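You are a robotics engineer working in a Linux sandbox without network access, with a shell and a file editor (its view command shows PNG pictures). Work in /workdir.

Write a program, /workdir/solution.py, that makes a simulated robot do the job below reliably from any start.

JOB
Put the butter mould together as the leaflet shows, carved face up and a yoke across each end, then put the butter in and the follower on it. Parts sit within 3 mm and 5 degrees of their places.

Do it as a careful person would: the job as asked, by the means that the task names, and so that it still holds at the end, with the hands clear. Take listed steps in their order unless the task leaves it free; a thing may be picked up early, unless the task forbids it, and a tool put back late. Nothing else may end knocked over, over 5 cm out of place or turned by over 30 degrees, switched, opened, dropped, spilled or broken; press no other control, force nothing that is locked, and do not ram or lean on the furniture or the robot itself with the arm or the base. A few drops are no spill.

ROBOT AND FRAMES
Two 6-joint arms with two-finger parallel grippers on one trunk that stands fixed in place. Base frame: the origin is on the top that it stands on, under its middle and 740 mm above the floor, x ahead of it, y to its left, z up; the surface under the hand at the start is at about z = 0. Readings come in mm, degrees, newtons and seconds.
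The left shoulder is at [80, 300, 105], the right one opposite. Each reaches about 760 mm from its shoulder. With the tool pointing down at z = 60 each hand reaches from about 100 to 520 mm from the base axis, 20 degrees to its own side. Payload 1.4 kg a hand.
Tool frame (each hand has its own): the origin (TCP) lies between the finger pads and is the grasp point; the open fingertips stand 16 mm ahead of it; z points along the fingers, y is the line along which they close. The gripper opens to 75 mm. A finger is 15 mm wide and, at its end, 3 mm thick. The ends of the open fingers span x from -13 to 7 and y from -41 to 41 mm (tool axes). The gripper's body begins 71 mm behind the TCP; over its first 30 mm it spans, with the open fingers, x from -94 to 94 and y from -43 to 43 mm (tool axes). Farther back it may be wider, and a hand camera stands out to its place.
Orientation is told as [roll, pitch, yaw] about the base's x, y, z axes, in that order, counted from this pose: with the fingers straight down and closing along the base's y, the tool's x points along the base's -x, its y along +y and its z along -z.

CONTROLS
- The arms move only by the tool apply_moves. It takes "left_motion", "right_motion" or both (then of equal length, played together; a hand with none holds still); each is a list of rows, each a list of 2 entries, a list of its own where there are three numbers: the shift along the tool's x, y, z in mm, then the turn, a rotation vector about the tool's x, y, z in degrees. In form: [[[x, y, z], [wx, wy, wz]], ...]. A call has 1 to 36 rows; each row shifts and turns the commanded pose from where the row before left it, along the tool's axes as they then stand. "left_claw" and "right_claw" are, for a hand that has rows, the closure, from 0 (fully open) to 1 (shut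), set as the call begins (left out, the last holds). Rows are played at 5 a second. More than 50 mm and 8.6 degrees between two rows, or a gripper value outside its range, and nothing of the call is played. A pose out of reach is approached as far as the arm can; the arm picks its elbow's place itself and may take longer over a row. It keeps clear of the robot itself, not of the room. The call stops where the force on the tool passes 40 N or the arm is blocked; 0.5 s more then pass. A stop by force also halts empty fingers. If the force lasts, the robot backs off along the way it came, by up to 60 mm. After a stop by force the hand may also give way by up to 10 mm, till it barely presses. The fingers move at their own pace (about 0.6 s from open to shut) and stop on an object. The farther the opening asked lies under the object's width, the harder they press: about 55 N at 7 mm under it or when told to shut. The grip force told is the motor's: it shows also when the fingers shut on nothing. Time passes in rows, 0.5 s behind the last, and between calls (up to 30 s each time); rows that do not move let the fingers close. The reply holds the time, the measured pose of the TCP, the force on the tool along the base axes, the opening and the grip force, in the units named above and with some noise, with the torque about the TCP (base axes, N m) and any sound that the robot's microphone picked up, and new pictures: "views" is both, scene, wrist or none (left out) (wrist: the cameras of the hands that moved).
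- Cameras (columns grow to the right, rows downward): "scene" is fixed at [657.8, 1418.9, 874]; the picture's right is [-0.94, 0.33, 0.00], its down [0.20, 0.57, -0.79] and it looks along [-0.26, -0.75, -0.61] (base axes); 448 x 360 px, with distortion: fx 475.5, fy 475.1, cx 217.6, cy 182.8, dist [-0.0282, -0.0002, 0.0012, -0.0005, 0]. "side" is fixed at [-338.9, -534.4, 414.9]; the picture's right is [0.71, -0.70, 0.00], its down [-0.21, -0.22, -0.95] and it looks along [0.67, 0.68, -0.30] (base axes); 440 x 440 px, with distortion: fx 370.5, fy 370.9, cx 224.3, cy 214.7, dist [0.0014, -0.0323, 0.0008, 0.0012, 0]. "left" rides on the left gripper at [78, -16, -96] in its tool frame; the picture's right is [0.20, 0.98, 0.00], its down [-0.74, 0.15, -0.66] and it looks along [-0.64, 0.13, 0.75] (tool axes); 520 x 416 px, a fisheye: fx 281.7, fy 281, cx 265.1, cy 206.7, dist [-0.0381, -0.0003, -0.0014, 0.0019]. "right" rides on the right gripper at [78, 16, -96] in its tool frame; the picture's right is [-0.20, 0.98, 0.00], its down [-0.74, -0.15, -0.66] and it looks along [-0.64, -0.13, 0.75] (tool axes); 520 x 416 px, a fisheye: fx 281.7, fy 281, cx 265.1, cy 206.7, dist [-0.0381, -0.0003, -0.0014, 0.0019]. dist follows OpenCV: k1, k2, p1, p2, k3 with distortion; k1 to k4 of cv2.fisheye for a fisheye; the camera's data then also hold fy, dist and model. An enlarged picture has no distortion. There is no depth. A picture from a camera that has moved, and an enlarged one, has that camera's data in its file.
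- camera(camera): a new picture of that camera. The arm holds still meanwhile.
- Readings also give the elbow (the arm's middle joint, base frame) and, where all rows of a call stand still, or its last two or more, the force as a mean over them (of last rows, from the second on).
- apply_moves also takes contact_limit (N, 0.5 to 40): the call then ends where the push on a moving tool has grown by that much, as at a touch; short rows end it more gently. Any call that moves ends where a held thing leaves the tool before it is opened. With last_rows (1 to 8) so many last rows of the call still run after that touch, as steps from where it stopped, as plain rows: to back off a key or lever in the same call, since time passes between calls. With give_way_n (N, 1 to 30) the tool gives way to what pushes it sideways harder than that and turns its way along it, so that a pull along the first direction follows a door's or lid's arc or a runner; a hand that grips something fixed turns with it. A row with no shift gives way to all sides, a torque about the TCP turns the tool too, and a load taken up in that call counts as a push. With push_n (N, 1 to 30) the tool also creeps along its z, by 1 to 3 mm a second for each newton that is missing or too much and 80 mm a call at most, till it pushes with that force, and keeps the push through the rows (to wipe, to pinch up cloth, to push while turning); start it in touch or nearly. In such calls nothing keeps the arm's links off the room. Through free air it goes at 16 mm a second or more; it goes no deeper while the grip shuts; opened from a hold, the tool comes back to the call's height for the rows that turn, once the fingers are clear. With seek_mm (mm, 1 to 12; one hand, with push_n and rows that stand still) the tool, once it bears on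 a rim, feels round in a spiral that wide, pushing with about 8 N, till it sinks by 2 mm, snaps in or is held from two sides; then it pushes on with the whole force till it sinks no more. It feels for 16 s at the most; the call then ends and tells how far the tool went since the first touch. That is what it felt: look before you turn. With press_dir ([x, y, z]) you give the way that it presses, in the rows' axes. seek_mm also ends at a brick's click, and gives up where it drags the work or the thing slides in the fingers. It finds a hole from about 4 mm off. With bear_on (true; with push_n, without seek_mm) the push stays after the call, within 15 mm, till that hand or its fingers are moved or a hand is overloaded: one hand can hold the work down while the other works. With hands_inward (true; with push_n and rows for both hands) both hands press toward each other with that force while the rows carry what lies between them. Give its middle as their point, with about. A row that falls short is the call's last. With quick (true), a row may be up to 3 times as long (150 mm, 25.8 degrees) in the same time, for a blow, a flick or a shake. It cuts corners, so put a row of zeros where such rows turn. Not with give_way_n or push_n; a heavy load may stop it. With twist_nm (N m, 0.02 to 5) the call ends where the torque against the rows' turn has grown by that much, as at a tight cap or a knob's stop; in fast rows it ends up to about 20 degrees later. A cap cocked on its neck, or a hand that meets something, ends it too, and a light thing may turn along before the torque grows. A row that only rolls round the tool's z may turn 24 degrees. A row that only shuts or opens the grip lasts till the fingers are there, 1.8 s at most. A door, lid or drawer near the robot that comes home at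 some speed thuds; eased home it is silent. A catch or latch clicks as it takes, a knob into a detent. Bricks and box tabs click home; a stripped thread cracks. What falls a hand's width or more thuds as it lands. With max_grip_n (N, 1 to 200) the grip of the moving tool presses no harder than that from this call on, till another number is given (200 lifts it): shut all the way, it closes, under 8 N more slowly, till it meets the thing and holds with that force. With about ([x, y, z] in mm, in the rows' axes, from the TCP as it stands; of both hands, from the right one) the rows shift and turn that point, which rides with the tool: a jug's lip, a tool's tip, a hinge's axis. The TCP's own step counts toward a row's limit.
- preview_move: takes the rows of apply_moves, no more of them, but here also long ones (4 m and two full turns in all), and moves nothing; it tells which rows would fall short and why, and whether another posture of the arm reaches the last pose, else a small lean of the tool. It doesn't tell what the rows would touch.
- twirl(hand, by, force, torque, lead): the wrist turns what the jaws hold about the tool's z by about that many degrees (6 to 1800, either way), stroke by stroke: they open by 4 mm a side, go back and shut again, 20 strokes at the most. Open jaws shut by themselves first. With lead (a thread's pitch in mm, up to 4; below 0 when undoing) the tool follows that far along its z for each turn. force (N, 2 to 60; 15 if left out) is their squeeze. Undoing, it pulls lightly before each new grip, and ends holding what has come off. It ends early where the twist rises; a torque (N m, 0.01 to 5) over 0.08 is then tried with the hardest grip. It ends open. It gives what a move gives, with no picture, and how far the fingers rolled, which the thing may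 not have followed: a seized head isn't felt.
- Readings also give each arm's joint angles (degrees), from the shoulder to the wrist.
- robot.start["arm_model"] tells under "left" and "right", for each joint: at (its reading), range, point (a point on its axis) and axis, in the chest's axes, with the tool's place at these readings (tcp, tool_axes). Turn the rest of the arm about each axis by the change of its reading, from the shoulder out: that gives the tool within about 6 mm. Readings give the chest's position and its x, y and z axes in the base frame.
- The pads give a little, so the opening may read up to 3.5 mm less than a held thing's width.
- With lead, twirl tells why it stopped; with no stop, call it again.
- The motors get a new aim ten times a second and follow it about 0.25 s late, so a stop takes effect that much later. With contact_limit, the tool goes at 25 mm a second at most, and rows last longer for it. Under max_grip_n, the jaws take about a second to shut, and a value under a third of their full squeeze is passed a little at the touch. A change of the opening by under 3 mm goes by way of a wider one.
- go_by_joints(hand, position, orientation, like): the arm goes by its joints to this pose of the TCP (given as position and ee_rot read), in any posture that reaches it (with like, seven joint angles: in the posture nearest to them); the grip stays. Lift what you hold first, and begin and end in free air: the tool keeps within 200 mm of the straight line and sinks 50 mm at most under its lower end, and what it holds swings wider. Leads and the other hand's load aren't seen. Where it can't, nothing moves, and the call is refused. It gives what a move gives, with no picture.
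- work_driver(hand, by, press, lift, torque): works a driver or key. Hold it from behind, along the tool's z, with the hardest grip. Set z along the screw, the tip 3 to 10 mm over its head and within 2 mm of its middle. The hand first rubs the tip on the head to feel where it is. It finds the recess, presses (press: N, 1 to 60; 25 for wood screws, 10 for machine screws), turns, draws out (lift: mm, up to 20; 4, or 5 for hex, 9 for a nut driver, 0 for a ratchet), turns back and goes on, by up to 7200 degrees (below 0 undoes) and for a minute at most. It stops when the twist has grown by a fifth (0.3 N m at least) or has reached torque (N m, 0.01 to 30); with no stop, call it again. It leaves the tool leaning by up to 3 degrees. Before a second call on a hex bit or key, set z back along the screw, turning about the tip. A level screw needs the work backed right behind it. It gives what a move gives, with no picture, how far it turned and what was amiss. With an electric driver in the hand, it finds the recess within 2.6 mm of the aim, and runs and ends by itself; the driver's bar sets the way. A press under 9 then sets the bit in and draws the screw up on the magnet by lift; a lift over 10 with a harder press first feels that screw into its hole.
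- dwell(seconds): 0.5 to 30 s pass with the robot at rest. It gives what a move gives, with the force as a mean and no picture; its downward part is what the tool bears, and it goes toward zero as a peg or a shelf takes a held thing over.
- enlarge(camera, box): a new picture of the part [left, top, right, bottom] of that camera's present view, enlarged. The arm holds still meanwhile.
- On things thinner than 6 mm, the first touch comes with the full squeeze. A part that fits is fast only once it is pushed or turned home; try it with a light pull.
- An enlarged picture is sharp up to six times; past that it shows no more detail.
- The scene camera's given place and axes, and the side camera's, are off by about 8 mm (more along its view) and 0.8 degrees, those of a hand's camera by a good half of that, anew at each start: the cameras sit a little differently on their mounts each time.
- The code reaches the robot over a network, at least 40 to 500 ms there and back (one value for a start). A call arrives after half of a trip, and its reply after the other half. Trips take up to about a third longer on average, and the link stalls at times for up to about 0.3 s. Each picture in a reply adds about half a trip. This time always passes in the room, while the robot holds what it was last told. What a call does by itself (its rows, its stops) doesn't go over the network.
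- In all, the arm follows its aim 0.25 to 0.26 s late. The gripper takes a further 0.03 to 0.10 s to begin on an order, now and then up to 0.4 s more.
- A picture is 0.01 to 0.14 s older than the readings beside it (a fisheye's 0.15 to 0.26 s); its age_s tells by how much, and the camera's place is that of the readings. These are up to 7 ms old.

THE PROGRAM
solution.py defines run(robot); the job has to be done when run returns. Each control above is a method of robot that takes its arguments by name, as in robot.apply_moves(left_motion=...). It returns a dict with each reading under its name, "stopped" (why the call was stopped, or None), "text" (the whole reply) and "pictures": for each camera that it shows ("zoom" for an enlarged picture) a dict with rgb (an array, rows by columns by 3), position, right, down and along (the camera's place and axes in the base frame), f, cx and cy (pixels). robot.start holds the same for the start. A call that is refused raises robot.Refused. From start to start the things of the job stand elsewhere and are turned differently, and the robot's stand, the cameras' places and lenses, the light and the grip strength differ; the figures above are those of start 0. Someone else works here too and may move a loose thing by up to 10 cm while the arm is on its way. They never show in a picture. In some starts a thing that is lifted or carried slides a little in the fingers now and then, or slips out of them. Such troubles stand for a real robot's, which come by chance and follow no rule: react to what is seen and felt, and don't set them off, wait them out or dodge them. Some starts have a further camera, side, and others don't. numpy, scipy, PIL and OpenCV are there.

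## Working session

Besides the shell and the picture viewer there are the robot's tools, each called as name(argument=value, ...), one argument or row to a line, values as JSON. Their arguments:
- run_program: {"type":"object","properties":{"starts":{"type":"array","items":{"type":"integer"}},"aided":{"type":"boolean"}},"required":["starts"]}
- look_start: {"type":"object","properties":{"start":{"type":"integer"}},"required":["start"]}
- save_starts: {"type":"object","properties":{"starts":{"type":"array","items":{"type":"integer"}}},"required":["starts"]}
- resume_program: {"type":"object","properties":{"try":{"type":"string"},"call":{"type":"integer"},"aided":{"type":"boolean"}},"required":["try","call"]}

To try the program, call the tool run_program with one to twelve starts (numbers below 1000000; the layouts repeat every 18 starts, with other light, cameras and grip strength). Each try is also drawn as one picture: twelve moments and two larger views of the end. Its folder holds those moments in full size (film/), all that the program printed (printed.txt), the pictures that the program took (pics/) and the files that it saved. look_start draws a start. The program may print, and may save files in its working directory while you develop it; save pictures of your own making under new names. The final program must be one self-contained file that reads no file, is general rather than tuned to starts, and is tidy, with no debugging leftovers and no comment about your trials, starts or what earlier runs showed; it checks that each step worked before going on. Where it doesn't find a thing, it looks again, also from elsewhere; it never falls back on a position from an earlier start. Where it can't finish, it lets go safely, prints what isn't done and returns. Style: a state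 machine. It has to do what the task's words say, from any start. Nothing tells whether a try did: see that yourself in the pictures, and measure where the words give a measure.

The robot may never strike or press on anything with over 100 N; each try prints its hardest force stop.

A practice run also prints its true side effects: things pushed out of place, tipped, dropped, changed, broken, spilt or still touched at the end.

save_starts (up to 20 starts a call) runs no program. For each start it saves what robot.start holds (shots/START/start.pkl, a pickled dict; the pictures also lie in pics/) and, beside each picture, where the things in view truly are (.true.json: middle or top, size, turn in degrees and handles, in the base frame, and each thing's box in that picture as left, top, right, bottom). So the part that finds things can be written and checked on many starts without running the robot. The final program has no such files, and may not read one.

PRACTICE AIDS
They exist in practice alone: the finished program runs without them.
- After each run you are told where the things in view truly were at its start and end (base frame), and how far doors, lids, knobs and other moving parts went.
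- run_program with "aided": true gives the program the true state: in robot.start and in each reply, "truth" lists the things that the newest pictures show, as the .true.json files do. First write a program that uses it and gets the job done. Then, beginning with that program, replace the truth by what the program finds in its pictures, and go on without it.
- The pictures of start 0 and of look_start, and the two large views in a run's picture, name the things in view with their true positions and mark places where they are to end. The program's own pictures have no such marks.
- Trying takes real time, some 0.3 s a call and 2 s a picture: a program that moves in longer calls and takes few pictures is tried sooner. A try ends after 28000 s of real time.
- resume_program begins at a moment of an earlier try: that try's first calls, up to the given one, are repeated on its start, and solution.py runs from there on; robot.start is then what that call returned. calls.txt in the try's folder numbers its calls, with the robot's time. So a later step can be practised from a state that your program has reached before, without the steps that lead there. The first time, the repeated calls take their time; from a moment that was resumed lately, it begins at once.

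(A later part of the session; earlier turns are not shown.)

```bash
cd /workdir; cat src/b_things.py; cat /tmp/m/off.py; cat dev/build.py
```

```text
# ---------------------------------------------------------------- the things of the job
# A thing's origin lies under its middle, with x along its length and z up as it sits in the mould.

def base_shape():
    top = (10, 22)
    return Shape.of(box((-115, 115), (-65, 65), (0, 10)), box((-30.6, 30.6), (-12.6, 12.6), (10, 15)),
                    *mirrored(box((-115, 115), (37.5, 65), top), Y), *mirrored(box((90.7, 115), (-37.5, 37.5), top), X),
                    *mirrored(box((-90.7, 90.7), (12.6, 24.5), top), Y), *mirrored(box((30.6, 90.7), (-12.6, 12.6), top), X))


def print_block_shape():
    """The carving shows a border line and a dot."""
    border = [mark for side in (1, -1) for edge in (0.8, -0.8)
              for mark in line((-41, side * 20 + edge, 19), (41, side * 20 + edge, 19))
              + line((side * 45 + edge, -16, 19), (side * 45 + edge, 16, 19))]
    return Shape.of(box((-49, 49), (-24.5, 24.5), (6, 19)), box((-30, 30), (-12.2, 12.2), (0, 6)), marks=border + circle(5.6, 19))


def side_board_shape():
    """Its dados are on the -y face, its notches in the top edge."""
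    spans = [(49.6, 60.8, -1, 67), (60.8, 66.5, -6, 67), (66.5, 81.9, -6, 59.5), (81.9, 90, -6, 67)]
    ends = [piece for near, far, face, top in spans for piece in mirrored(box((near, far), (face, 6), (0, top)), X)]
    return Shape.of(box((-49.6, 49.6), (-6, 6), (0, 67)), *ends)


def end_board_shape():
    outline = [(20, 56)] + [(10 + 10 * np.cos(a * DEG), 62 + 10 * np.sin(a * DEG)) for a in (0, 30, 60, 90)]
    tab = np.array([(side * x, y, z) for x, z in outline for side in (1, -1) for y in (-5, 5)])
    return Shape.of(box((-29.5, 29.5), (-5, 5), (0, 56)), tab)


def holder_shape(length, width, slot, slot_width):
    xs = (-length / 2, length / 2)
    inner, outer = slot - slot_width / 2, slot + slot_width / 2
    return Shape.of(box(xs, (-width / 2, width / 2), (0, 8)), box(xs, (-inner, inner), (8, 22)),
                    *mirrored(box(xs, (outer, width / 2), (8, 22)), Y))


HOVER = 9       # how far a part waits above the mould before it goes in


@dataclass
class Lead:
    """How a part finds its opening along one of its axes: tilted, with one edge first, which is then pushed to its wall."""

    rim: float              # how high the part is above its seat when that edge reaches the opening
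    half: float             # how far the edge lies from the middle
    tilt: float
    back: float             # how far the edge keeps from its wall on the way in
    push: float             # how far beyond the wall it is then led
    level: float = 0        # how high the edge lies on the part
    outward: int = 0        # 1 or -1 where it has to be the outer or the inner edge
    bite: float = 3.5       # how far below the rim the edge is led


@dataclass(eq=False)
class Kind:
    name: str
    shape: Shape
    hues: tuple             # the range of its colour, from yellow to red, against the table's
    rack: tuple = ()        # for a holder: the kind it holds, and where
    seats: tuple = ()       # its places on the base: for each, the poses in which it may sit there
    leads: tuple = ()       # along its length and across it
    drop: float = 0         # how far above its seat it has to be let go
    slack: float = 3.3      # how far off its corners may seem to be when it sits
    holds: tuple = ()       # (x, z) of the places where the pads may take it
    width: float = 0        # between the pads
    headings: tuple = (0, 180)      # of the hand that takes it
    squeeze: float = 200
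    spare_holds: tuple = ()         # for when it lies anyhow: the axis across which the pads close, the width, and places
    knob: float = 0         # the height of a reddish knob on it
    faint: float = 0        # the share of its creases that does not show from afar
    reversible: bool = False        # it may sit either way up

    def corners(self, goal):
        """The corners that may go first into this seat, as signs along the part's length and across it."""
        outward = np.sign(goal[:2, 3] @ goal[:2, :2])
        return list(itertools.product(*([way * lead.outward] if lead.outward else [1, -1] for way, lead in zip(outward, self.leads))))

    def entry(self, corner, height, shifts, tilts, swivel=0):
        """The part in its seat's axes, tilted about the leading corner, which is so high and so far beyond its walls."""
        part = flat(*np.multiply(corner, shifts), height, swivel)
        for axis, way, lead, tilt in zip((X, Y), corner, self.leads, tilts):
            edge = pose(way * lead.half * axis + lead.level * Z)
            part = part @ edge @ turn(np.cross(Z, axis), way * tilt) @ inverse(edge)
        return part

    def waiting(self, corner, slant=1):
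        """The part just above its seat, with this share of its tilts."""
        along, across = self.leads
        return self.entry(corner, along.rim + HOVER, (-along.back, -across.back), (slant * along.tilt, slant * across.tilt))


def both_ways(x, y, z, yaw):
    return flat(x, y, z, yaw), flat(x, y, z, yaw + 180)


YELLOW, WOOD, RED, DARK = (-0.5, -0.08), (-0.17, 0.13), (0.13, 0.5), (0, 0.5)
BASE = Kind("base", base_shape(), (-0.13, 0.3))
PRINT = Kind("print block", print_block_shape(), RED, seats=(both_ways(0, 0, 16, 0),),
             leads=(Lead(6, 30, 3, 3, 2), Lead(6, 12.2, 6, 3, 2)), holds=((0, 16.5), (20, 16.5), (-20, 16.5)), width=49,
             spare_holds=((Y, 49, box((-38, -22, 22, 38), (0,), (9.8, 15))), (Z, 13, box((-41, 41), (-12, 0, 12), (12.5,)))), faint=0.12)
SIDE = Kind("side board", side_board_shape(), WOOD, seats=((flat(0, 31, 12, 0),), (flat(0, -31, 12, 180),)),
            leads=(Lead(10, 90, 1.5, 3, 2), Lead(10, 6, 10, 3.5, 2.5, outward=-1)),
            holds=tuple((x, 52) for x in (0, 20, -20, 36, -36)), width=12,
            spare_holds=((Z, 67, box((-86, -58, -30, 0, 30, 58, 86), (-5.5, -2.5, 2.5, 5.5), (33.5,))),
                         (Y, 12, box((-72, -36, 0, 36, 72), (0,), (12, 48)))))
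END = Kind("end board", end_board_shape(), WOOD, seats=(both_ways(55.1, 0, 22, 90), both_ways(-55.1, 0, 22, 90)),
           leads=(Lead(57, 29.5, 6, 2, 2.2), Lead(57, 5, 10, 2.5, 2)), holds=((0, 54), (0, 60), (0, 65)), width=10,
           spare_holds=((X, 59, box((0,), (-5.5, -3.5, 0, 3.5, 5.5), (5, 25, 50))), (Z, 72, box((0,), (-3.5, 3.5), (36,))),
                        (Y, 10, box((-22, 0, 22), (0,), (8, 28, 48)))))
YOKE = Kind("yoke", Shape.of(box((-51, 51), (-7, 7), (15, 32)), *mirrored(box((38.5, 51), (-7, 7), (0, 15)), X)), DARK,
            seats=(both_ways(74.2, 0, 56.5, 90), both_ways(-74.2, 0, 56.5, 90)),
            leads=(Lead(22.5, 38.5, 4, -2.5, -2), Lead(7.5, 7, 9, 2.5, 2, level=15, outward=1)),
            holds=((0, 29), (24, 31), (-24, 31), (44, 31), (-44, 31)), width=14,
            spare_holds=((Z, 17, box((-24, 0, 24), (-2.2, 2.2), (23.5,))), (Z, 32, box((-44, 44), (-2.2, 2.2), (16,))),
                         (Y, 14, box((-44, -24, 0, 24, 44), (0,), (21,)))))
BUTTER = Kind("butter", Shape.of(box((-48, 48), (-23.5, 23.5), (0, 36))), YELLOW, seats=(both_ways(0, 0, 35, 0),),
              leads=(Lead(59, 48, 8, 3, 1.3, bite=8), Lead(44, 23.5, 4, 1.5, 0.5)), drop=23.5, slack=10,
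              holds=((0, 32),), width=47, squeeze=20,
              spare_holds=((Z, 36, box((-34, 0, 34), (-10, 10), (18,))), (Y, 47, box((-34, 34), (0,), (18,)))), reversible=True)
FOLLOWER = Kind("follower", Shape.of(box((-49, 49), (-24.5, 24.5), (0, 12)),
                                     rounded=[drum((12, 12), (9, 26)), drum((13, 26), (14, 30), (14, 39), (10, 42))]),
                (YELLOW[1], WOOD[1]), seats=(both_ways(0, 0, 71, 0),), leads=(Lead(23, 49, 4, 2.5, 2.2), Lead(8, 24.5, 4, 2.5, 1.8)),
                holds=((0, 32),), width=28, headings=tuple(range(0, 360, 15)), knob=34,
                spare_holds=((Y, 49, box((-38, -22, 0, 22, 38), (0,), (3, 9.2))), (Z, 12, box((-36, 36), (-14, 0, 14), (6,)))))
SIDE_HOLDER = Kind("side board holder", holder_shape(140, 104, 32, 13.4), WOOD,
                   rack=(SIDE, (flat(0, 32, 8, 0), flat(0, -32, 8, 180))))
END_HOLDER = Kind("end board holder", holder_shape(50, 100, 30, 11.4), WOOD,
                  rack=(END, (flat(0, 30, 8, 0), flat(0, -30, 8, 180))))
LEAFLET_ORDER = [PRINT, SIDE, SIDE, END, END, YOKE, YOKE, BUTTER, FOLLOWER]


# ---------------------------------------------------------------- the hand, in the tool's axes

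TIP, PAD = 16, 9        # how far the fingertips and the middle of the pads stand ahead of the TCP
FINGER_SECTIONS = [(16, -6, 0, 2.65), (-10.7, -29.3, 1.3, 7.45), (-48, -62, 3.2, 22.9), (-71, -84, 4, 24)]  # z, back, inner, outer
FINGER_PIECES = [np.vstack([box((back, 7), (inner, outer), (z,)) for z, back, inner, outer in pair])
                 for pair in zip(FINGER_SECTIONS, FINGER_SECTIONS[1:])]
FINGERS = {side: Shape.of(*[piece * (1, side, 1) for piece in FINGER_PIECES]) for side in (1, -1)}
PALM = Shape.of(box((-94, 9), (-62, 62), (-101, -68)), box((-80, -8), (-40, 40), (-240, -101)))
CAMERA_CASE = Shape.of(box((55, 100), (-38, 38), (-128, -82)))


def finger_solids(opening):
    return [(shape, pose((0, side * opening / 2, 0))) for side, shape in FINGERS.items()]


def hand_solids(opening, tool):
    return [(shape, tool @ T) for shape, T in finger_solids(opening)] + [(PALM, tool), (CAMERA_CASE, tool)]
import numpy as np,sys
# order: base(x y yaw) print side end yoke side end yoke butter follower
N='print side end yoke side end yoke butter foll'.split(); S={'print':(0,0),'side':(0,31),'end':(55.1,0),'yoke':(74.2,0),'butter':(0,0),'foll':(0,0)}
for l in open(sys.argv[1]):
    v=list(map(float,l.split())); s=int(v[0]); b=np.array(v[1:3]); P=np.array(v[4:]).reshape(-1,2)
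    d=P[3]-P[6]; a=np.arctan2(d[1],d[0]); a0=np.radians(v[3]); da=(a-a0+np.pi/2)%np.pi-np.pi/2; a=a0+np.clip(da,-.0087,.0087)
    R=np.array([[np.cos(a),-np.sin(a)],[np.sin(a),np.cos(a)]]); L=(P-b)@R
    E=np.array([p-np.sign(p)*S[n] for n,p in zip(N,L)])
    print(s,' '.join('%s %.1f'%(n[:2],np.linalg.norm(e)) for n,e in zip(N,E)),'| butter',E[7].round(1),'foll',E[8].round(1),'box',E[1:7].mean(0).round(1))
import glob,sys
def source(dev=None):
    s=''.join(open(f).read() for f in sorted(glob.glob('/workdir/src/*.py')))
    if dev:
        s=s.replace('\ndef run(robot):','\ndef _run(robot):')+open('/workdir/dev/watch.py').read()+''.join(open(f'/workdir/dev/{d}').read() for d in dev.split('+'))
    return s
if __name__=='__main__':
    s=source(sys.argv[1] if len(sys.argv)>1 else None); compile(s,'solution','exec'); open('/workdir/solution.py','w').write(s); print(len(s.splitlines()),'lines')
```

```bash
cd /workdir; cat src/f_arm.py; cat src/g_scene.py
```

```text
# ---------------------------------------------------------------- an arm

JOINT_DOUBT = np.array([0.5, 0.6, 0.9, 2.3, 2.3, 2.5])     # degrees between a joint and its reading
WOBBLE = spread(1.0, 0.22)      # what steady offsets leave unexplained of the tool's pose
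FRICTION = np.array([0.1, 0.23, 0.22, 0.66, 0.74, 0.55])   # degrees by which a moving joint trails its command
SLID = spread([4, 0.5, 4], [1, 5, 1])   # how a part may slide and turn between the pads
WIDEST = 75


class Setback(Exception):
    """A step did not go as planned."""


def surface_points(shape, spacing):
    """Points over a shape's surface, about so far apart."""
    lattice = box(*(np.linspace(a, b, int((b - a) / spacing) + 2) for a, b in zip(shape.low, shape.high)))
    depth = shape.distance(lattice)
    return np.vstack([lattice[(depth > -spacing / 2) & (depth < 0.01)], shape.points[::int(spacing / 3)], shape.corners])


FINGER_POINTS = surface_points(FINGERS[1], 7)
BODY_POINTS = np.vstack([surface_points(PALM, 18), surface_points(CAMERA_CASE, 18)])


def finger_points(opening):
    finger = FINGER_POINTS + (0, opening / 2, 0)
    return np.vstack([finger, finger * (1, -1, 1)])


def hand_points(opening):
    return np.vstack([finger_points(opening), BODY_POINTS])


def hub(joints):
    """The posture with the same swivel and roll in which the hand is high up and drawn in."""
    return joints * (1, 0, 0, 0, 0, 1) + (0, -8, 78, 72, 90, 0)


class Arm:
    """Moves one arm through joint readings, and keeps its frames in the belief up to date."""

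    def __init__(self, robot, belief, hand):
        self.robot, self.belief, self.hand = robot, belief, hand
        self.kinematics = Kinematics(robot.start, hand)
        self.rest = hub(np.array([55 * np.sign(self.kinematics.foot[1]) * self.kinematics.signs[0], 0, 0, 0, 0, 0]))
        self.foot, self.linkage, self.tool, self.camera = Frame(), Linkage(self.kinematics), Frame(), Frame()
        self.command = self.reading = tool_reading(robot.start, hand)
        self.held, self.calibrated = None, False
        self.trail = [self.command]     # the poses of the last call
        self.landmarks = 0      # how often its camera has measured a large thing
        self.shot = robot.start["pictures"][hand]
        self.lens = Lens(self.shot)
        axes = Rotation.from_matrix(np.column_stack([self.shot[way] for way in ("right", "down", "along")]))
        belief.place(self.foot, None, np.eye(4), spread(20, 0.5))
        belief.place(self.linkage, self.foot, self.reading, np.diag(JOINT_DOUBT ** 2))
        belief.place(self.tool, self.linkage, np.eye(4), WOBBLE)
        belief.place(self.camera, self.tool, inverse(self.reading) @ pose(self.shot["position"], axes.as_matrix()), spread(5, 0.45))
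        self.note(robot.start)
        belief.fuse(self.linkage, belief.ground, Fit(self.reading, spread(1, 0), np.zeros(6), 1), spread([2, 2, 3], 0))

    @property
    def joints(self):
        return self.linkage.readings

    def note(self, reply):
        reading = tool_reading(reply, self.hand)
        moved = to_twist(inverse(self.reading) @ reading)
        keep = np.exp(-np.linalg.norm(moved * (1, 1, 1, 200, 200, 200)) / 250)
        self.belief.loosen(self.tool, (1 - keep ** 2) * WOBBLE, keep)
        self.tool.local = from_twist(keep * to_twist(self.tool.local))
        self.reading, self.opening, self.bearing = reading, reply[self.hand + "_grip_width"], reply[self.hand + "_contact_force"][2]
        self.linkage.readings = self.kinematics.solve(reading)[0]
        self.linkage.nudge(0)
        self.shot = (reply.get("pictures") or {}).get(self.hand)

    def solve(self, T):
        """The joint readings at which the tool truly stands at T, and the room left to the limits."""
        return self.kinematics.solve(inverse(self.foot.local) @ T @ inverse(self.tool.local), self.linkage.offsets)

    def tool_at(self, joints):
        return self.foot.local @ self.kinematics.tool(joints + self.linkage.offsets) @ self.tool.local

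    def steps(self, waypoints, pace):
        """Poses to command along straight lines between the joint waypoints, at most pace mm apart."""
        poses = []
        for a, b in zip(waypoints, waypoints[1:]):
            probes = [self.kinematics.tool(q) for q in np.linspace(a, b, 7)]
            moves = np.array([to_twist(inverse(A) @ B) for A, B in zip(probes, probes[1:])]) * 6
            shift, swing = np.linalg.norm(moves[:, :3], axis=1).max(), np.linalg.norm(moves[:, 3:], axis=1).max()
            count = int(np.ceil(max(shift / pace, swing / DEG / min(pace / 4, 7.5), 1e-9)))
            poses += [self.kinematics.tool(q) for q in np.linspace(a, b, count + 1)[1:]]
        return poses

    @staticmethod
    def rows(poses):
        twists = [to_twist(inverse(A) @ B) for A, B in zip(poses, poses[1:])]
        return [[twist[:3].tolist(), (twist[3:] / DEG).tolist()] for twist in twists]

    def cramp(self, T):
        """Asks the robot about the way down to this pose. A cost: zero with room to spare, infinite where the hand meets its body."""
        now, goal = self.kinematics.solve(self.command)[0], self.solve(raised(T, 60))[0]
        path = np.vstack([np.linspace(a, b, 6)[1:] for a, b in ((now, hub(now)), (hub(now), hub(goal)), (hub(goal), goal))])
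        inward = unit((self.kinematics.foot - T[:3, 3]) * (1, 1, 0))
        joints = [self.solve(pose(margin * inward + height * Z) @ T)[0] + offsets
                  for margin in (3, 12) for height in (60, 40, 20, 0) for offsets in (0, self.linkage.offsets)]
        reply = self.robot.preview_move(**{self.hand + "_motion": self.rows([self.command, *map(self.kinematics.tool, [*path, *joints])])})
        short = [int(row) - len(path) for row in re.findall(r"\d+", reply["text"].split("(")[0]) if int(row) > len(path)]
        return 0 if not short else 3 if min(short) > len(joints) / 2 else np.inf

    def play(self, poses, opening=None, look=False, **options):
        """Commands the poses, one a row. Raises a Setback where the arm is stopped or falls short."""
        if opening is not None:
            options[self.hand + "_claw"] = float(np.clip(1 - opening / WIDEST, 0, 1))
        poses = list(poses) or [self.command]
        poses += poses[-1:] * (2 if look else 0)
        for first in range(0, len(poses), 36):
            part = poses[first:first + 36]
            self.trail = [self.command] + part
            options[self.hand + "_motion"] = self.rows(self.trail)
            reply = self.robot.apply_moves(views="wrist" if look and first + 36 >= len(poses) else "none", **options)
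            self.command = part[-1]
            self.note(reply)
            trouble = reply["stopped"] or next((key for key in reply if "out of reach" in key), None)
            if trouble:
                self.command = self.reading
                raise Setback(f"the {self.hand} arm was stopped: {trouble}")

    def travel(self, waypoints, pace=40, **options):
        """Goes through free air. A command that has come to lie far from the reading is set back onto it."""
        self.play(self.steps([self.kinematics.solve(self.command)[0], *map(self.kinematics.within, waypoints)], pace), **options)
        lead = to_twist(inverse(self.reading) @ self.command)
        if np.linalg.norm(lead[:3]) > 7 or np.linalg.norm(lead[3:]) > 3 * DEG:
            self.command = self.reading

    def glide(self, targets, pace=8, start=None, **options):
        """Leads the tool along straight lines through the poses, each joint commanded ahead by its friction."""
        here = self.tool.pose() if start is None else start
        joints, poses = self.solve(here)[0], []
        lead = np.clip(self.kinematics.solve(self.command)[0] - joints, -FRICTION, FRICTION)
        for target in targets:
            twist = to_twist(inverse(here) @ target)
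            count = 1 + int(max(np.linalg.norm(twist[:3]), 2 * np.linalg.norm(twist[3:]) / DEG) / pace)
            for share in np.linspace(0, 1, count + 1)[1:]:
                following, room = self.solve(here @ from_twist(share * twist))
                if room < -3:
                    raise Setback(f"the {self.hand} arm cannot reach that far")
                lead, joints = np.clip(lead + 3 * (following - joints), -FRICTION, FRICTION), following
                poses.append(self.kinematics.tool(self.kinematics.within(joints + lead)))
            here = target
        self.play(poses, **options)

    def settle(self, T, **options):
        """Comes to rest at the pose by a dying tremor, which leaves no joint stuck short of its command."""
        patterns = np.array(list(itertools.product((1, -1), repeat=6))) * FRICTION
        calmest = patterns[np.linalg.norm(patterns @ self.kinematics.jacobian(self.joints).T * (1, 1, 2, 90, 90, 90), axis=1).argmin()]
        tremor = np.outer(np.linspace(3.4, 0.7, 12) * (-1) ** np.arange(12), calmest)
        joints = self.kinematics.within(self.solve(T)[0] + np.pad(tremor, ((0, 2), (0, 0))))
        self.play([*self.steps([self.kinematics.solve(self.command)[0], joints[0]], 15), *map(self.kinematics.tool, joints[1:])], **options)
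        self.command = self.command @ from_twist(0.7 * to_twist(inverse(self.command) @ self.reading))

    def grip(self, opening, squeeze=200):
        self.play([self.command] * 3, opening, max_grip_n=squeeze)

    def clasps(self, width):
        return abs(self.opening - width + 1.5) < 3.5

    def pads(self):
        """The middle of the pads in the axes of what they hold."""
        return inverse(self.held.local) @ pose(PAD * Z)

    def sliding(self):
        return adjoint(self.pads()) @ SLID @ adjoint(self.pads()).T

    def allows(self, slip):
        """Whether the held part could have moved so, its faces staying on the pads."""
        across = self.pads()[:3, 1]
        return across @ slip[:3, :3] @ across > np.cos(5 * DEG)

    def moment_ago(self):
        """Where the hand was half a second before its last call ended."""
        places = np.array(self.trail)[:, :3, 3]
        return places[max(np.linalg.norm(places - self.reading[:3, 3], axis=1).argmin() - 3, 0)]

    def limbs(self, joints):
        """Points along the middle of its links."""
        links = self.kinematics.chain(joints)[1]
        return np.linspace(links[1:4], links[2:5], 6).reshape(-1, 3)

    def load(self):
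        """Points on the hand and on what it holds, in the tool's axes."""
        held = [apply(self.held.local, np.vstack([self.held.shape.corners, self.held.shape.points[::12]]))] if self.held else []
        return np.vstack([hand_points(self.opening), *held])

    def picture(self):
        """The picture from where the arm stands. The fingers in it tell where the camera sits."""
        if self.shot is None:
            self.shot = self.robot.camera(camera=self.hand)["pictures"][self.hand]
        if not self.calibrated and self.opening > 60:
            expected, covariance = self.belief.expect(self.tool, self.camera)
            roots = Shape.of(box((-94, 9), (-70, 70), (-101, -42)))
            picture = Picture(self.shot["rgb"], self.lens, self.lens.clear_view([(roots, expected)]))
            fit = picture.fit(Shape.joined(finger_solids(self.opening)), expected, covariance, dark=True)
            if fit and fit.quality > 0.6:
                self.belief.fuse(self.tool, self.camera, fit, spread(0.4, 0.5))
                self.calibrated = True
        return Picture(self.shot["rgb"], self.lens, self.clear_view(self.opening))

    def clear_view(self, opening):
        return self.lens.clear_view(hand_solids(opening, inverse(self.camera.local))[:3])


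# ---------------------------------------------------------------- the scene

FIT_NOISE = spread(0.25, 0.12)
FLAT_ON_TOP = spread([0.6, 0.6, 0.3], [0.3, 0.3, 0.5])      # a part in its holder or on its seat
NUDGED = spread([1.5, 1.5, 0], [0, 0, 0.8])                 # a thing on the table after it was touched
SHIFTED = spread([9, 9, 0], [0, 0, 6])                      # one that has been pushed
LET_GO = spread(2, 2)                                       # a part that has been let go over its seat
ASTRAY = spread(4, 4)                                       # one that has missed it
GRIPPED = spread([0.5, 2, 0.5], [2, 0.5, 2])                # one on which the pads have just closed


class Thing(Frame):
    def __init__(self, kind):
        self.kind, self.shape = kind, kind.shape
        self.lost = True        # its place is not known, or it is no longer there
        self.fallen = False     # it may lie anyhow
        self.missed = False     # the last picture should have shown it, and did not
        self.sought = False     # it has been searched for before, so it may not be standing as it seems
        self.vouched = False    # how it sits in the hand is known better than that hand's camera can tell
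        self.seat = None        # the number of the seat that it has been put on

    def shift(self, A, B):
        """How far a corner of it moves at most between two poses."""
        return np.linalg.norm(apply(A - B, self.shape.corners), axis=1).max()


class Scene:
    """Finds the things in the hands' pictures and keeps track of them."""

    def __init__(self, robot):
        self.belief, self.table = Belief(), Tabletop()
        self.arms = [Arm(robot, self.belief, hand) for hand in HANDS]
        self.base = Thing(BASE)
        self.things = [self.base]
        for kind in (SIDE_HOLDER, END_HOLDER):
            holder = Thing(kind)
            self.things.append(holder)
            for place in kind.rack[1]:
                self.things.append(Thing(kind.rack[0]))
                self.things[-1].lost = False
                self.belief.place(self.things[-1], holder, place, FLAT_ON_TOP)
        self.things += [Thing(kind) for kind in (PRINT, FOLLOWER, BUTTER, YOKE, YOKE)]
        self.snapshots, self.eye = [], Frame()      # pictures since a part fell, and a frame for their cameras

    def other(self, arm):
        return self.arms[arm is self.arms[0]]

    def standing(self):
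        return [thing for thing in self.things if thing.parent is None and not thing.lost]

    def strays(self):
        """Fallen parts that have yet to be found. They may hide other things."""
        return [thing for thing in self.things if thing.lost and thing.fallen]

    def known(self, thing):
        return not any(getattr(link, "lost", False) for link in thing.lineage())

    def riders(self, thing):
        return [other for other in self.things if other.parent is thing and not other.lost]

    def bulk(self, thing):
        """Its shape with all that stands in it."""
        return Shape.joined([(thing.shape, np.eye(4))] + [(rider.shape, rider.local) for rider in self.riders(thing)])

    def solids(self, viewer=np.eye(4), without=()):
        return [(thing.shape, inverse(viewer) @ thing.pose()) for thing in self.things if self.known(thing) and thing not in without]

    def obstacles(self, arm, without):
        """All that may hide these things from the arm's camera, in its axes."""
        other, camera = self.other(arm), arm.camera.pose()
        return self.solids(camera, without) + hand_solids(other.opening, inverse(camera) @ other.tool.pose())

    def track(self, picture, arm, thing):
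        """Refines the pose of a thing with its riders. False if it is not there; None if it is out of view."""
        shape, group = self.bulk(thing), [thing, *self.riders(thing)]
        others = self.obstacles(arm, group)
        expected, covariance = self.belief.expect(thing, arm.camera)
        points = apply(expected, shape.points[::5])
        hidden = first_hits(others, unit(points))[0] < np.linalg.norm(points, axis=1) - 15
        in_view = np.mean(picture.shows(points) & ~hidden)
        doubt, distance = np.sqrt(np.trace(covariance[:3, :3])), np.linalg.norm(expected[:3, 3])
        if in_view < np.interp(doubt, (4, 12), (0.15, 0.6)) or distance > 300 + 2.5 * shape.radius:
            return None
        holder = next((each for each in self.arms if each.held is thing), None)
        leeway = holder.sliding() if holder else ASTRAY if thing.parent or thing.fallen else SHIFTED
        covariance = 1.5 * covariance + spread(0.7, 0.3)
        fit = picture.fit(shape, expected, covariance, others)
        if fit is None:
            return None
        if fit.quality < (0.55 if holder and thing.vouched else 0.8):
            second = picture.fit(shape, expected, covariance + leeway + spread(2, 0), others)
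            if second and second.quality > max(fit.quality + 0.08, 0.6):
                sunk = arm.camera.pose()[2] @ (expected - second.pose)[:, 3] > 5 and thing.parent is not self.base and not thing.fallen
                if holder.allows(inverse(expected) @ second.pose) if holder else not sunk:
                    fit = second
        if fit.quality < (0.7 if self.strays() else 0.5) or thing is not arm.held and picture.colour(shape, fit.pose, others)[0] < 0.6:
            return False if in_view > 0.5 and not self.strays() else None
        noise = FIT_NOISE * (3 if len(group) > 1 else 1)
        for frame, doubt in ((thing, leeway), (arm.linkage, np.diag(JOINT_DOUBT ** 2) / 4)):
            if self.belief.surprise(thing, arm.camera, fit, noise) > 3.5:
                self.belief.loosen(frame, doubt)
        self.belief.fuse(thing, arm.camera, fit, noise)
        arm.landmarks += thing.kind in (BASE, SIDE_HOLDER) and in_view > 0.3
        return True

    def examine(self, arm):
        """Finds how far the part in the other hand has slid and swung, as seen against its fingers. Tells whether it was seen."""
        holder, picture = self.other(arm), arm.picture()
        part, pads = holder.held, holder.pads()
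        self.study(arm)
        self.belief.loosen(holder.tool, spread(3, 0))
        expected, covariance = self.belief.expect(holder.tool, arm.camera)
        fingers = picture.fit(Shape.joined(finger_solids(holder.opening)), expected, covariance + spread(1, 1),
                              [(PALM, expected), (part.shape, expected @ part.local)], dark=True)
        if fingers and fingers.quality > 0.6:
            self.belief.fuse(holder.tool, arm.camera, fingers, spread(0.9, 2))
        expected, covariance = self.belief.expect(part, arm.camera)
        swings, covariance = [pads @ turn(Y, angle) @ inverse(pads) for angle in range(-72, 73, 12)], covariance + 3 * holder.sliding()
        fits = [picture.fit(part.shape, expected @ swing, covariance, self.obstacles(arm, [part])) for swing in swings]
        best = max(filter(None, fits), key=lambda fit: fit.quality, default=None)
        if best is None or best.quality < 0.55:
            return False
        slip = pads @ from_twist(to_twist(inverse(expected @ pads) @ best.pose @ pads) * (1, 0, 1, 0, 1, 0)) @ inverse(pads)
        if part.shift(slip, np.eye(4)) > 3.5:
            self.belief.loosen(part, holder.sliding())
            part.local = part.local @ slip
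        part.vouched = True
        return self.track(picture, arm, part)

    def splay(self, arm):
        """By how many degrees the side boards lean apart."""
        picture, total = arm.picture(), 0
        for board in (rider for rider in self.riders(self.base) if rider.kind is SIDE):
            expected, covariance = self.belief.expect(board, arm.camera)
            fit = picture.fit(board.shape, expected, covariance + spread(0.3, [4, 0, 0]), self.solids(arm.camera.pose(), [board]))
            if fit and fit.quality > 0.5:
                total -= to_twist(inverse(expected) @ fit.pose)[3] / DEG
        return total

    def misfit(self, part, goal):
        """How far a corner of the part lies from where it would with the part at this goal on the base."""
        return part.shift(part.pose(), self.base.pose() @ goal)

    def detect(self, picture, arm, thing, overhead):
        """Looks for a lost thing anywhere on the table in this picture. What was thought to stand in its place is lost in turn."""
        shape, camera = self.bulk(thing), arm.camera.pose()
        lying = spread([8, 8, 5], [7, 7, 6]) if thing.kind is BUTTER else spread([8, 8, 0.3], [0.2, 0.2, 6])
        viewing = self.belief.expect(self.belief.ground, arm.camera)[1]
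        others, fits = self.solids(camera), []
        for T in overhead.spot(shape)[:3]:
            if picture.resembles(thing.kind, shape, inverse(camera) @ T, others):
                carry = adjoint(inverse(T))
                fit = picture.fit(shape, inverse(camera) @ T, lying + carry @ viewing @ carry.T, others)
                if fit and fit.quality > 0.62 and picture.resembles(thing.kind, shape, fit.pose, others) and picture.knob(thing.kind, fit.pose) >= 0:
                    fits.append((fit, T))
        if fits:
            fit, T = max(fits, key=lambda entry: entry[0].quality)
            seen = camera @ fit.pose
            self.belief.place(thing, None, flat(*seen[:2, 3], 0, yaw_of(seen)), lying + spread([40, 40, 0], [0, 0, 10]))
            self.belief.fuse(thing, arm.camera, fit, 3 * FIT_NOISE)
            for other in self.standing():
                other.lost = gap_to([(shape, thing.pose())], apply(other.pose(), other.shape.points)) < -8
            thing.lost = False
        return bool(fits)

    def free_seats(self, kind):
        """The numbers of the seats that are left for parts of this kind, each with a pose on the base."""
        taken = [thing.seat for thing in self.things if thing.kind is kind]
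        return [(seat, goal) for seat, goals in enumerate(kind.seats) if seat not in taken for goal in goals]

    def find_fallen(self, part):
        """Looks for a fallen part in the last pictures together: the more there have been, the wider and more leniently."""
        views, more = [Clues(*snapshot, self.solids()) for snapshot in self.snapshots[-5:]], len(self.snapshots) - 3
        back = self.table.limit[np.abs(Tabletop.YS - part.local[1, 3]) < 120].min(initial=650) + 15
        hints = [self.base.pose() @ goal for _, goal in self.free_seats(part.kind)]
        found = locate(part.kind, views, part.local, 60 + 15 * more, back, hints, max(0.78 - 0.04 * more, 0.63) - part.kind.faint)
        if found:
            self.belief.place(part, None, found[0], spread(6, 6))
            for view, fit in zip(views, found[1]):
                if fit and fit.quality > 0.6:
                    self.belief.place(self.eye, None, view.camera, spread(1.5, 0.3))
                    self.belief.fuse(part, self.eye, fit, FIT_NOISE)
            self.bed(part)
            part.lost = False
        return bool(found)

    def bed(self, part):
        """A fallen part that is about as low as the table rests on it, and lies flat unless it clearly leans."""
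        T, shape, doubt = part.pose(), part.shape, spread(2, 1.5)
        if lowest(shape, T[None])[0] < 5:
            levelled = T @ poses_from(Rotation.align_vectors([T[2, :3]], [nearest_axis(T[2, :3])])[0].as_matrix()[None], shape.middle, 0)[0]
            if np.abs(apply(T, shape.corners) - apply(levelled, shape.corners)).max() < 3.2:
                T, doubt = levelled, spread([2, 2, 0.3], [0.3, 0.3, 1.5])
            T = raised(T, -lowest(shape, T[None])[0])
        carry = adjoint(pose(rotation=T[:3, :3].T))
        self.belief.place(part, None, T, carry @ doubt @ carry.T)

    def lose(self, thing, fallen_at=None):
        """Notes that a thing is not where it was, and where it may have fallen."""
        if fallen_at is not None:
            self.belief.place(thing, None, pose(fallen_at, thing.pose()[:3, :3]), ASTRAY)
            thing.fallen, thing.seat = True, None
        thing.lost = True
        if thing.fallen:
            self.snapshots = []

    def attach(self, thing, parent, doubt):
        """From now on the thing moves with this parent."""
        thing.vouched = False
        self.belief.place(thing, parent, inverse(parent.pose()) @ thing.pose() if parent else thing.pose(), doubt)

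    def study(self, arm, *focus):
        """Tracks what stands on the table, what is held and what is in focus, and looks for what is lost. Gives what it saw."""
        picture, standing = arm.picture(), self.standing()
        struck = [rider for thing in standing for rider in self.riders(thing)] if self.strays() else []
        seen = []
        for thing in dict.fromkeys(filter(None, [*standing, *struck, arm.held, *focus])):
            found = self.known(thing) and self.track(picture, arm, thing)
            thing.missed = found is False
            if found:
                seen.append(thing)
            elif thing.missed and thing in standing:
                self.lose(thing)
        self.snapshots += [(picture, arm.camera.pose())] * bool(self.strays())
        overhead = None
        for thing in self.things:
            if thing.lost and not thing.fallen:
                overhead = overhead or Overhead(picture, arm.camera.pose(), self.solids(arm.camera.pose()))
                if self.detect(picture, arm, thing, overhead):
                    overhead = None
                    seen.append(thing)
        self.table.learn(picture, arm.camera.pose(), self.solids(arm.camera.pose()))
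        return seen
```

```bash
cd /workdir; cat /tmp/m/027.txt; python3 /tmp/m/off.py /tmp/m/027.txt; ls; ls tries 2>/dev/null | tail -15; cat dev/trace.py; cat dev/watch.py
```

```text
502 314 50 -90 314 50 345 50 315 -5 315 -24 283 50 314 105 315 124 316 51 314 49
503 323 181 -162 323 181 333 152 375 199 253 157 313 210 271 164 394 204 325 180 323 181
504 364 341 41 364 341 385 319 323 306 420 391 344 366 406 378 309 294 367 342 364 344
505 401 166 -40 401 167 380 143 442 131 457 119 420 190 358 202 344 214 402 166 400 165
506 318 41 107 318 40 348 50 334 -12 340 -30 288 32 301 93 296 112 318 41 318 40
507 178 516 72 178 516 148 525 195 568 201 585 207 506 161 463 155 445 178 514 178 516
508 255 319 118 255 319 227 305 228 367 219 385 282 334 280 271 289 254 254 318 253 319
510 262 136 75 263 136 232 143 247 82 243 64 292 127 275 188 281 207 263 134 261 136
512 283 3 -74 283 3 313 12 298 -49 304 -68 253 -5 267 56 262 75 282 4 282 2
514 296 136 -90 296 136 327 137 295 82 296 63 265 137 296 192 296 211 297 137 295 136
516 393 60 -4 393 59 395 91 338 63 467 54 391 28 449 56 319 64 395 60 395 60
518 301 53 -90 300 53 269 52 301 -3 300 127 332 53 300 107 301 -22 302 54 299 51
502 pr 0.0 si 0.0 en 1.0 yo 1.0 si 0.0 en 0.1 yo 1.0 bu 2.2 fo 1.0 | butter [-1.  2.] foll [ 1. -0.] box [0.  0.5]
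503 pr 0.0 si 0.5 en 0.6 yo 0.7 si 0.5 en 0.5 yo 0.8 bu 2.2 fo 0.0 | butter [-1.6  1.6] foll [0. 0.] box [-0.2  0.1]
504 pr 0.0 si 1.5 en 1.3 yo 1.2 si 1.7 en 0.9 yo 2.0 bu 3.2 fo 3.0 | butter [ 2.9 -1.2] foll [2.  2.3] box [1.3 0.7]
505 pr 1.0 si 1.3 en 1.3 yo 1.1 si 1.0 en 1.0 yo 0.3 bu 1.0 fo 1.4 | butter [0.8 0.6] foll [-0.1 -1.4] box [-1.  -0.2]
506 pr 1.0 si 0.4 en 0.5 yo 0.1 si 0.4 en 0.9 yo 0.1 bu 0.0 fo 1.0 | butter [0. 0.] foll [-1.   0.3] box [-0.1  0.2]
507 pr 0.0 si 0.9 en 0.4 yo 1.5 si 0.6 en 0.7 yo 0.5 bu 2.0 fo 0.0 | butter [-1.9 -0.6] foll [0. 0.] box [-0.7 -0. ]
508 pr 0.0 si 0.9 en 1.2 yo 1.2 si 0.5 en 1.1 yo 1.1 bu 1.4 fo 2.0 | butter [-0.4  1.4] foll [0.9 1.8] box [0.7 0.6]
510 pr 1.0 si 1.0 en 1.1 yo 0.3 si 1.0 en 1.7 yo 0.7 bu 2.2 fo 1.0 | butter [-1.7 -1.5] foll [-0.3  1. ] box [-0.9  0.1]
512 pr 0.0 si 0.4 en 1.0 yo 0.2 si 0.8 en 0.5 yo 0.8 bu 1.4 fo 1.4 | butter [-1.2 -0.7] foll [ 0.7 -1.2] box [-0.5 -0. ]
514 pr 0.0 si 1.0 en 1.5 yo 1.2 si 1.0 en 0.9 yo 0.8 bu 1.4 fo 1.0 | butter [-1.  1.] foll [-0. -1.] box [-1.  -0.2]
516 pr 1.0 si 0.1 en 0.7 yo 1.0 si 1.1 en 1.1 yo 1.0 bu 2.0 fo 2.0 | butter [2.  0.1] foll [2.  0.1] box [ 0.2 -0.7]
518 pr 1.0 si 1.3 en 1.0 yo 0.5 si 0.2 en 1.3 yo 0.9 bu 1.4 fo 2.8 | butter [-1.  1.] foll [ 2. -2.] box [ 0.7 -0.5]
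dev
pics
runs
shots
solution.py
src
start0

import os as _os
np.set_printoptions(precision=1,suppress=True,linewidth=200)
_LOG=open('trace.txt','w'); _ST={'calls':0,'t':0,'pic':0}
def _say(*a): print('[%d %.0fs]'%(_ST['calls'],_ST['t']),*a,file=_LOG,flush=True)
def _tw(T): return to_twist(T)/[1,1,1,DEG,DEG,DEG]
def _wrap(cls,name,after):
    f=getattr(cls,name)
    def g(self,*a,**k):
        r=f(self,*a,**k); after(self,r,*a,**k); return r
    setattr(cls,name,g)
for _s in State:
    if _s is not State.DONE:
        def _mk(n):
            f=getattr(Job,n)
            def g(self):
                _say('==',n.upper(),self.plan.part.kind.name if self.plan and n not in('choose','search') else '')
                try: r=f(self)
                except Exception as e: _say('!!',type(e).__name__,str(e)[:300]); raise
                if n=='choose' and self.plan: p=self.plan; _say('plan',p.part.kind.name,p.arm.hand,'x %.0f lean %.0f seat %s cost %.1f'%(apply(p.grip,[0,0,PAD])[0],180-tilt_of(p.grip),p.seat,p.cost),p.part.pose()[:3,3],*(['RIGHTING',apply(p.grip,[0,0,PAD]),p.width,p.opening] if p.righting else ['DRAG',p.goal[:3,3]] if not p.width else []))
                if n=='offer' and self.onward: p=self.onward; _say('meet',p.goal[:3,3],apply(p.grip,[0,0,PAD]),'lean %.0f cost %.1f'%(180-tilt_of(p.grip),p.cost),self.arm.joints,p.arm.solve(p.goal@p.grip)[0])
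                return r
            setattr(Job,n,g)
        _mk(_s.name.lower())
_fits=[]
_si=Job.sits
def _sits(self,part):
    e=min((_tw(inverse(self.scene.base.pose()@g)@part.pose()) for _,g in self.scene.free_seats(part.kind)),key=np.linalg.norm); m=min(self.scene.misfit(part,g) for _,g in self.scene.free_seats(part.kind)); r=_si(self,part); _say('sits',part.kind.name,e,'m%.1f'%m,r); return r
Job.sits=_sits
_sp=Scene.splay
def _splay(self,arm):
    _fits.clear(); r=_sp(self,arm); _say('  SPLAY %.1f'%r,*['q%.2f %s'%(f.quality,_tw(inverse(e)@f.pose)) for f,e in _fits if f]); return r
Scene.splay=_splay
_wrap(Scene,'misfit',lambda s,r,p,g:any(a.held is p for a in s.arms) and r<30 and _say('  HELDFIT',p.kind.name,'m%.1f'%r,_tw(inverse(s.base.pose()@g)@p.pose())))
_ex=Scene.examine
def _examine(self,arm):
    H=self.other(arm); b=H.held.local; p=H.pads(); _fits.clear(); r=_ex(self,arm)
    d=arm.camera.pose()[:3,3]-H.tool.pose()[:3,3]
    _say('  EXAMINED',r,'change',_tw(inverse(p)@inverse(b)@H.held.local@p),'dist %.0f facing %.2f'%(np.linalg.norm(d),unit(d)@H.tool.pose()[:3,1]))
    _DUMP.append((_ST['calls'],arm.hand,'',0,[(t.kind.name,inverse(arm.camera.pose())@t.pose()) for t in self.things if self.known(t)])); return r
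Scene.examine=_examine
_SETS=[]; _ff=Scene.find_fallen
def _find(self,part):
    import pickle
    _SETS.append(dict(kind=part.kind.name,place=part.local[:3,3].copy(),heading=yaw_of(part.local),call=_ST['calls'],truth=_ST['r'].get('truth'),solids=[(t.kind.name,t.pose()) for t in self.things if self.known(t)],
        snaps=[(np.uint8(p.image+.5),p.lens.focal,p.lens.centre,p.lens.bend,np.uint8(np.minimum(p.clear,255)),c) for p,c in self.snapshots[-5:]],limit=self.table.limit.copy(),n=len(self.snapshots)))
    pickle.dump(_SETS,open('fallen.pkl','wb')); r=_ff(self,part)
    _say('  FALLEN',part.kind.name,r,len(self.snapshots),*([apply(part.pose(),part.shape.middle),'up',part.pose()[2,:3]] if r else [])); return r
Scene.find_fallen=_find
_wrap(Picture,'fit',lambda s,r,sh,e,*a,**k:_fits.append((r,e)))
_tr=Scene.track; _DUMP=[]
_wrap(Belief,'surprise',lambda s,r,*a:_ST.setdefault('s',r))
def _track(self,pic,arm,thing):
    _fits.clear(); _ST.pop('s',0); r=_tr(self,pic,arm,thing); su=_ST.get('s',0)
    if r is False or su>3.5 or thing.parent or (r and thing is self.base and arm.held):
        _say('  track',thing.kind.name,r,'s%.1f'%su,*['q%.2f %s'%(f.quality,_tw(inverse(e)@f.pose)) for f,e in _fits if f])
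    return r
Scene.track=_track
_wrap(Scene,'study',lambda self,r,arm,*a:_DUMP.append((_ST['calls'],arm.hand,'',0,[(t.kind.name,inverse(arm.camera.pose())@t.pose()) for t in self.things if self.known(t)])))
_wrap(Scene,'detect',lambda s,r,p,a,t,o,*x,**k:r and _say('  found',t.kind.name,t.pose()[:3,3],'%.0f tilt %.0f'%(yaw_of(t.pose()),tilt_of(t.pose()))))
_fi=Fitting.__init__
def _finit(self,*a): _fi(self,*a); _ST['fit']=self
Fitting.__init__=_finit
def _moved(tag):
    def f(self,r,T,*a,**k):
        T=T[-1] if isinstance(T,list) else T; F=_ST.get('fit'); e=self.tool.pose()@inverse(T)
        if self.held and F and F.plan.part is self.held and np.linalg.norm((F.seat()-self.held.pose())[:2,3])<20:
            want=inverse(F.seat())@T@self.held.local; got=inverse(F.seat())@self.held.pose()
            L=F.kind.leads; c=np.array([F.corner[0]*L[0].half,F.corner[1]*L[1].half,L[1].level]); sg=np.array([*F.corner,1]); sr=np.array([-F.corner[1],F.corner[0],1])
            _say('  ',tag,'want',(apply(want,c)-c)*sg,'got',(apply(got,c)-c)*sg,_tw(got)[3:]*sr,'F',np.array(_ST['r'][self.hand+'_contact_force'])@F.seat()[:3,:3]*sg)
        else: _say('  ',tag,'err',self.tool.pose()[:3,3]-T[:3,3],_tw(e)[3:],'w %.1f'%self.opening)
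    return f
_wrap(Arm,'glide',_moved('glide')); _wrap(Arm,'settle',_moved('settle'))
_wrap(Arm,'grip',lambda s,r,*a,**k:_say('   grip',a,'w %.1f'%s.opening,'N',_ST['r'][s.hand+'_grip_force']))
_run0=Job.run
def _keep(job,name):
    import pickle,io
    class P(pickle.Pickler):
        def persistent_id(s,o):
            if o is job.robot: return 'robot'
            if isinstance(o,Kind): return o.name
            if isinstance(o,Shape) and any(o is k.shape for k in _KINDS.values()): return '#'+next(n for n,k in _KINDS.items() if k.shape is o)
    f=io.BytesIO(); P(f).dump(job); open('job_%03d_%s.pkl'%(_ST['calls'],name),'wb').write(f.getvalue())
_KINDS={k.name:k for k in (BASE,PRINT,SIDE,END,YOKE,BUTTER,FOLLOWER,SIDE_HOLDER,END_HOLDER)}
def _body(robot):
    class Count:
        start=robot.start; Refused=robot.Refused
        def __getattr__(s,n):
            def f(**k):
                r=getattr(robot,n)(**k); _ST['calls']+=1
                if 't' in r: _ST['t']=r['t']; _ST['r']=r
                if r.get('stopped'): _say('  STOPPED',r['stopped'])
                for key in r:
                    if 'sound' in key or 'heard' in key: _say('  SOUND',r[key])
                return r
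            return f
    try: _run(Count())
    finally:
        import pickle; pickle.dump(_DUMP,open('dump.pkl','wb'))
def run(robot):
    _guard(robot,_body,3600)

# ---- development only: watchdog and call log
def _guard(robot, body, limit):
    import threading, ctypes, pickle, time, traceback
    tid = threading.get_ident()
    def fire():
        ctypes.pythonapi.PyThreadState_SetAsyncExc(ctypes.c_ulong(tid), ctypes.py_object(KeyboardInterrupt))
    timers = [threading.Timer(limit + 5 * k, fire) for k in range(4)]
    for t in timers:
        t.daemon = True
        t.start()
    log = [('start', {}, robot.start)]
    class Spy:
        start = robot.start
        Refused = robot.Refused
        def __getattr__(self, name):
            def f(**k):
                r = getattr(robot, name)(**k)
                log.append((name, k, r))
                return r
            return f
    t0 = time.time(); c0 = time.process_time()
    try:
        body(Spy())
    except KeyboardInterrupt:
        print('WATCHDOG'); traceback.print_exc()
    finally:
        for t in timers:
            t.cancel()
        pickle.dump(log, open('log.pkl', 'wb'))
        print('real %.0f s cpu %.0f s calls %d pics %d' % (time.time() - t0, time.process_time() - c0, len(log), sum(len(l[2].get('pictures') or {}) for l in log)))
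```

```bash
cd /workdir; ls runs | tail -14; for d in $(ls -d runs/027*); do grep -H -B3 "not in its seat" $d/trace.txt 2>/dev/null| cut -c1-210 | sed 's/^runs\///'; done | head -60
```

```text
026_start415
026_start416
027_start502
027_start503
027_start504
027_start505
027_start506
027_start507
027_start508
027_start510
027_start512
027_start514
027_start516
027_start518
027_start503/trace.txt-[252 499s]   track base True s1.6 q0.63 [ 1.   1.6  0.9 -0.3 -0.  -0.2] q0.70 [-0.2  1.4  0.9 -0.2  0.2 -0.3]
027_start503/trace.txt-[252 499s]   track butter True s6.3 q0.53 [ 1.7  0.6 -0.5  0.2 -2.4  0.5] q0.72 [12.4  1.6  0.6  1.7 -2.3 -1. ]
027_start503/trace.txt-[252 499s]   HELDFIT butter m16.3 [15.   1.9  1.8  1.8 -3.1 -1.5]
027_start503/trace.txt:[252 499s] !! Setback the butter is not in its seat yet
027_start504/trace.txt-[239 482s]   track base True s1.3 q0.80 [-0.1 -1.1 -0.8  0.2  0.1 -0.4] q0.78 [-0.3 -1.  -0.8  0.3  0.2 -0.3]
027_start504/trace.txt-[239 482s]   track yoke True s4.1 q0.92 [-1.6  0.2  0.6 -0.2  4.5  0.4]
027_start504/trace.txt-[239 482s]   HELDFIT yoke m5.7 [-1.7 -0.8  1.3  0.1  4.2  1.2]
027_start504/trace.txt:[239 482s] !! Setback the yoke is not in its seat yet
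027_start506/trace.txt-[205 387s]   track base True s4.2 q0.62 [ 1.7 -0.3 -2.9 -1.7 -0.7 -0.3] q0.60 [ 1.  -0.4 -4.2 -1.4 -0.3 -0.3]
027_start506/trace.txt-[205 387s]   track yoke True s3.0 q0.60 [-0.5  0.5 -0.1  1.6 -1.7  1. ]
027_start506/trace.txt-[205 387s]   HELDFIT yoke m8.2 [-6.  -0.6  4.3 -0.2  1.1  0.8]
027_start506/trace.txt:[205 387s] !! Setback the yoke is not in its seat yet
027_start508/trace.txt-[210 487s]   track base True s0.6 q0.83 [ 0.9 -0.2  0.4 -0.1 -0.1  0.1]
027_start508/trace.txt-[210 487s]   track yoke True s2.7 q0.81 [-0.8 -0.6  3.8  0.3 -0.8 -0.5]
027_start508/trace.txt-[210 487s]   HELDFIT yoke m6.5 [ 0.9 -3.7  4.  -1.3 -1.  -0.4]
027_start508/trace.txt:[210 487s] !! Setback the yoke is not in its seat yet
027_start514/trace.txt-[306 586s]    glide want [-2.1 -1.2 24.2] got [-2.5 -1.4 23.8] [0.8 0.8 0.4] F [-2.4 -1.4  3.1]
027_start514/trace.txt-[306 586s]   track base True s2.4 q0.62 [-0.2  0.5  1.5 -0.4 -0.8 -0.5] q0.60 [ 0.2  0.7  1.3 -0.7 -0.9 -0.6]
027_start514/trace.txt-[306 586s]   track butter False s0.0 q0.46 [ 0.4  1.6  2.5  0.1 -3.  -0.3] q0.50 [-0.3  3.3  1.7  0.8 -4.9  0.5]
027_start514/trace.txt:[306 586s] !! Setback the butter is not in its seat yet
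```

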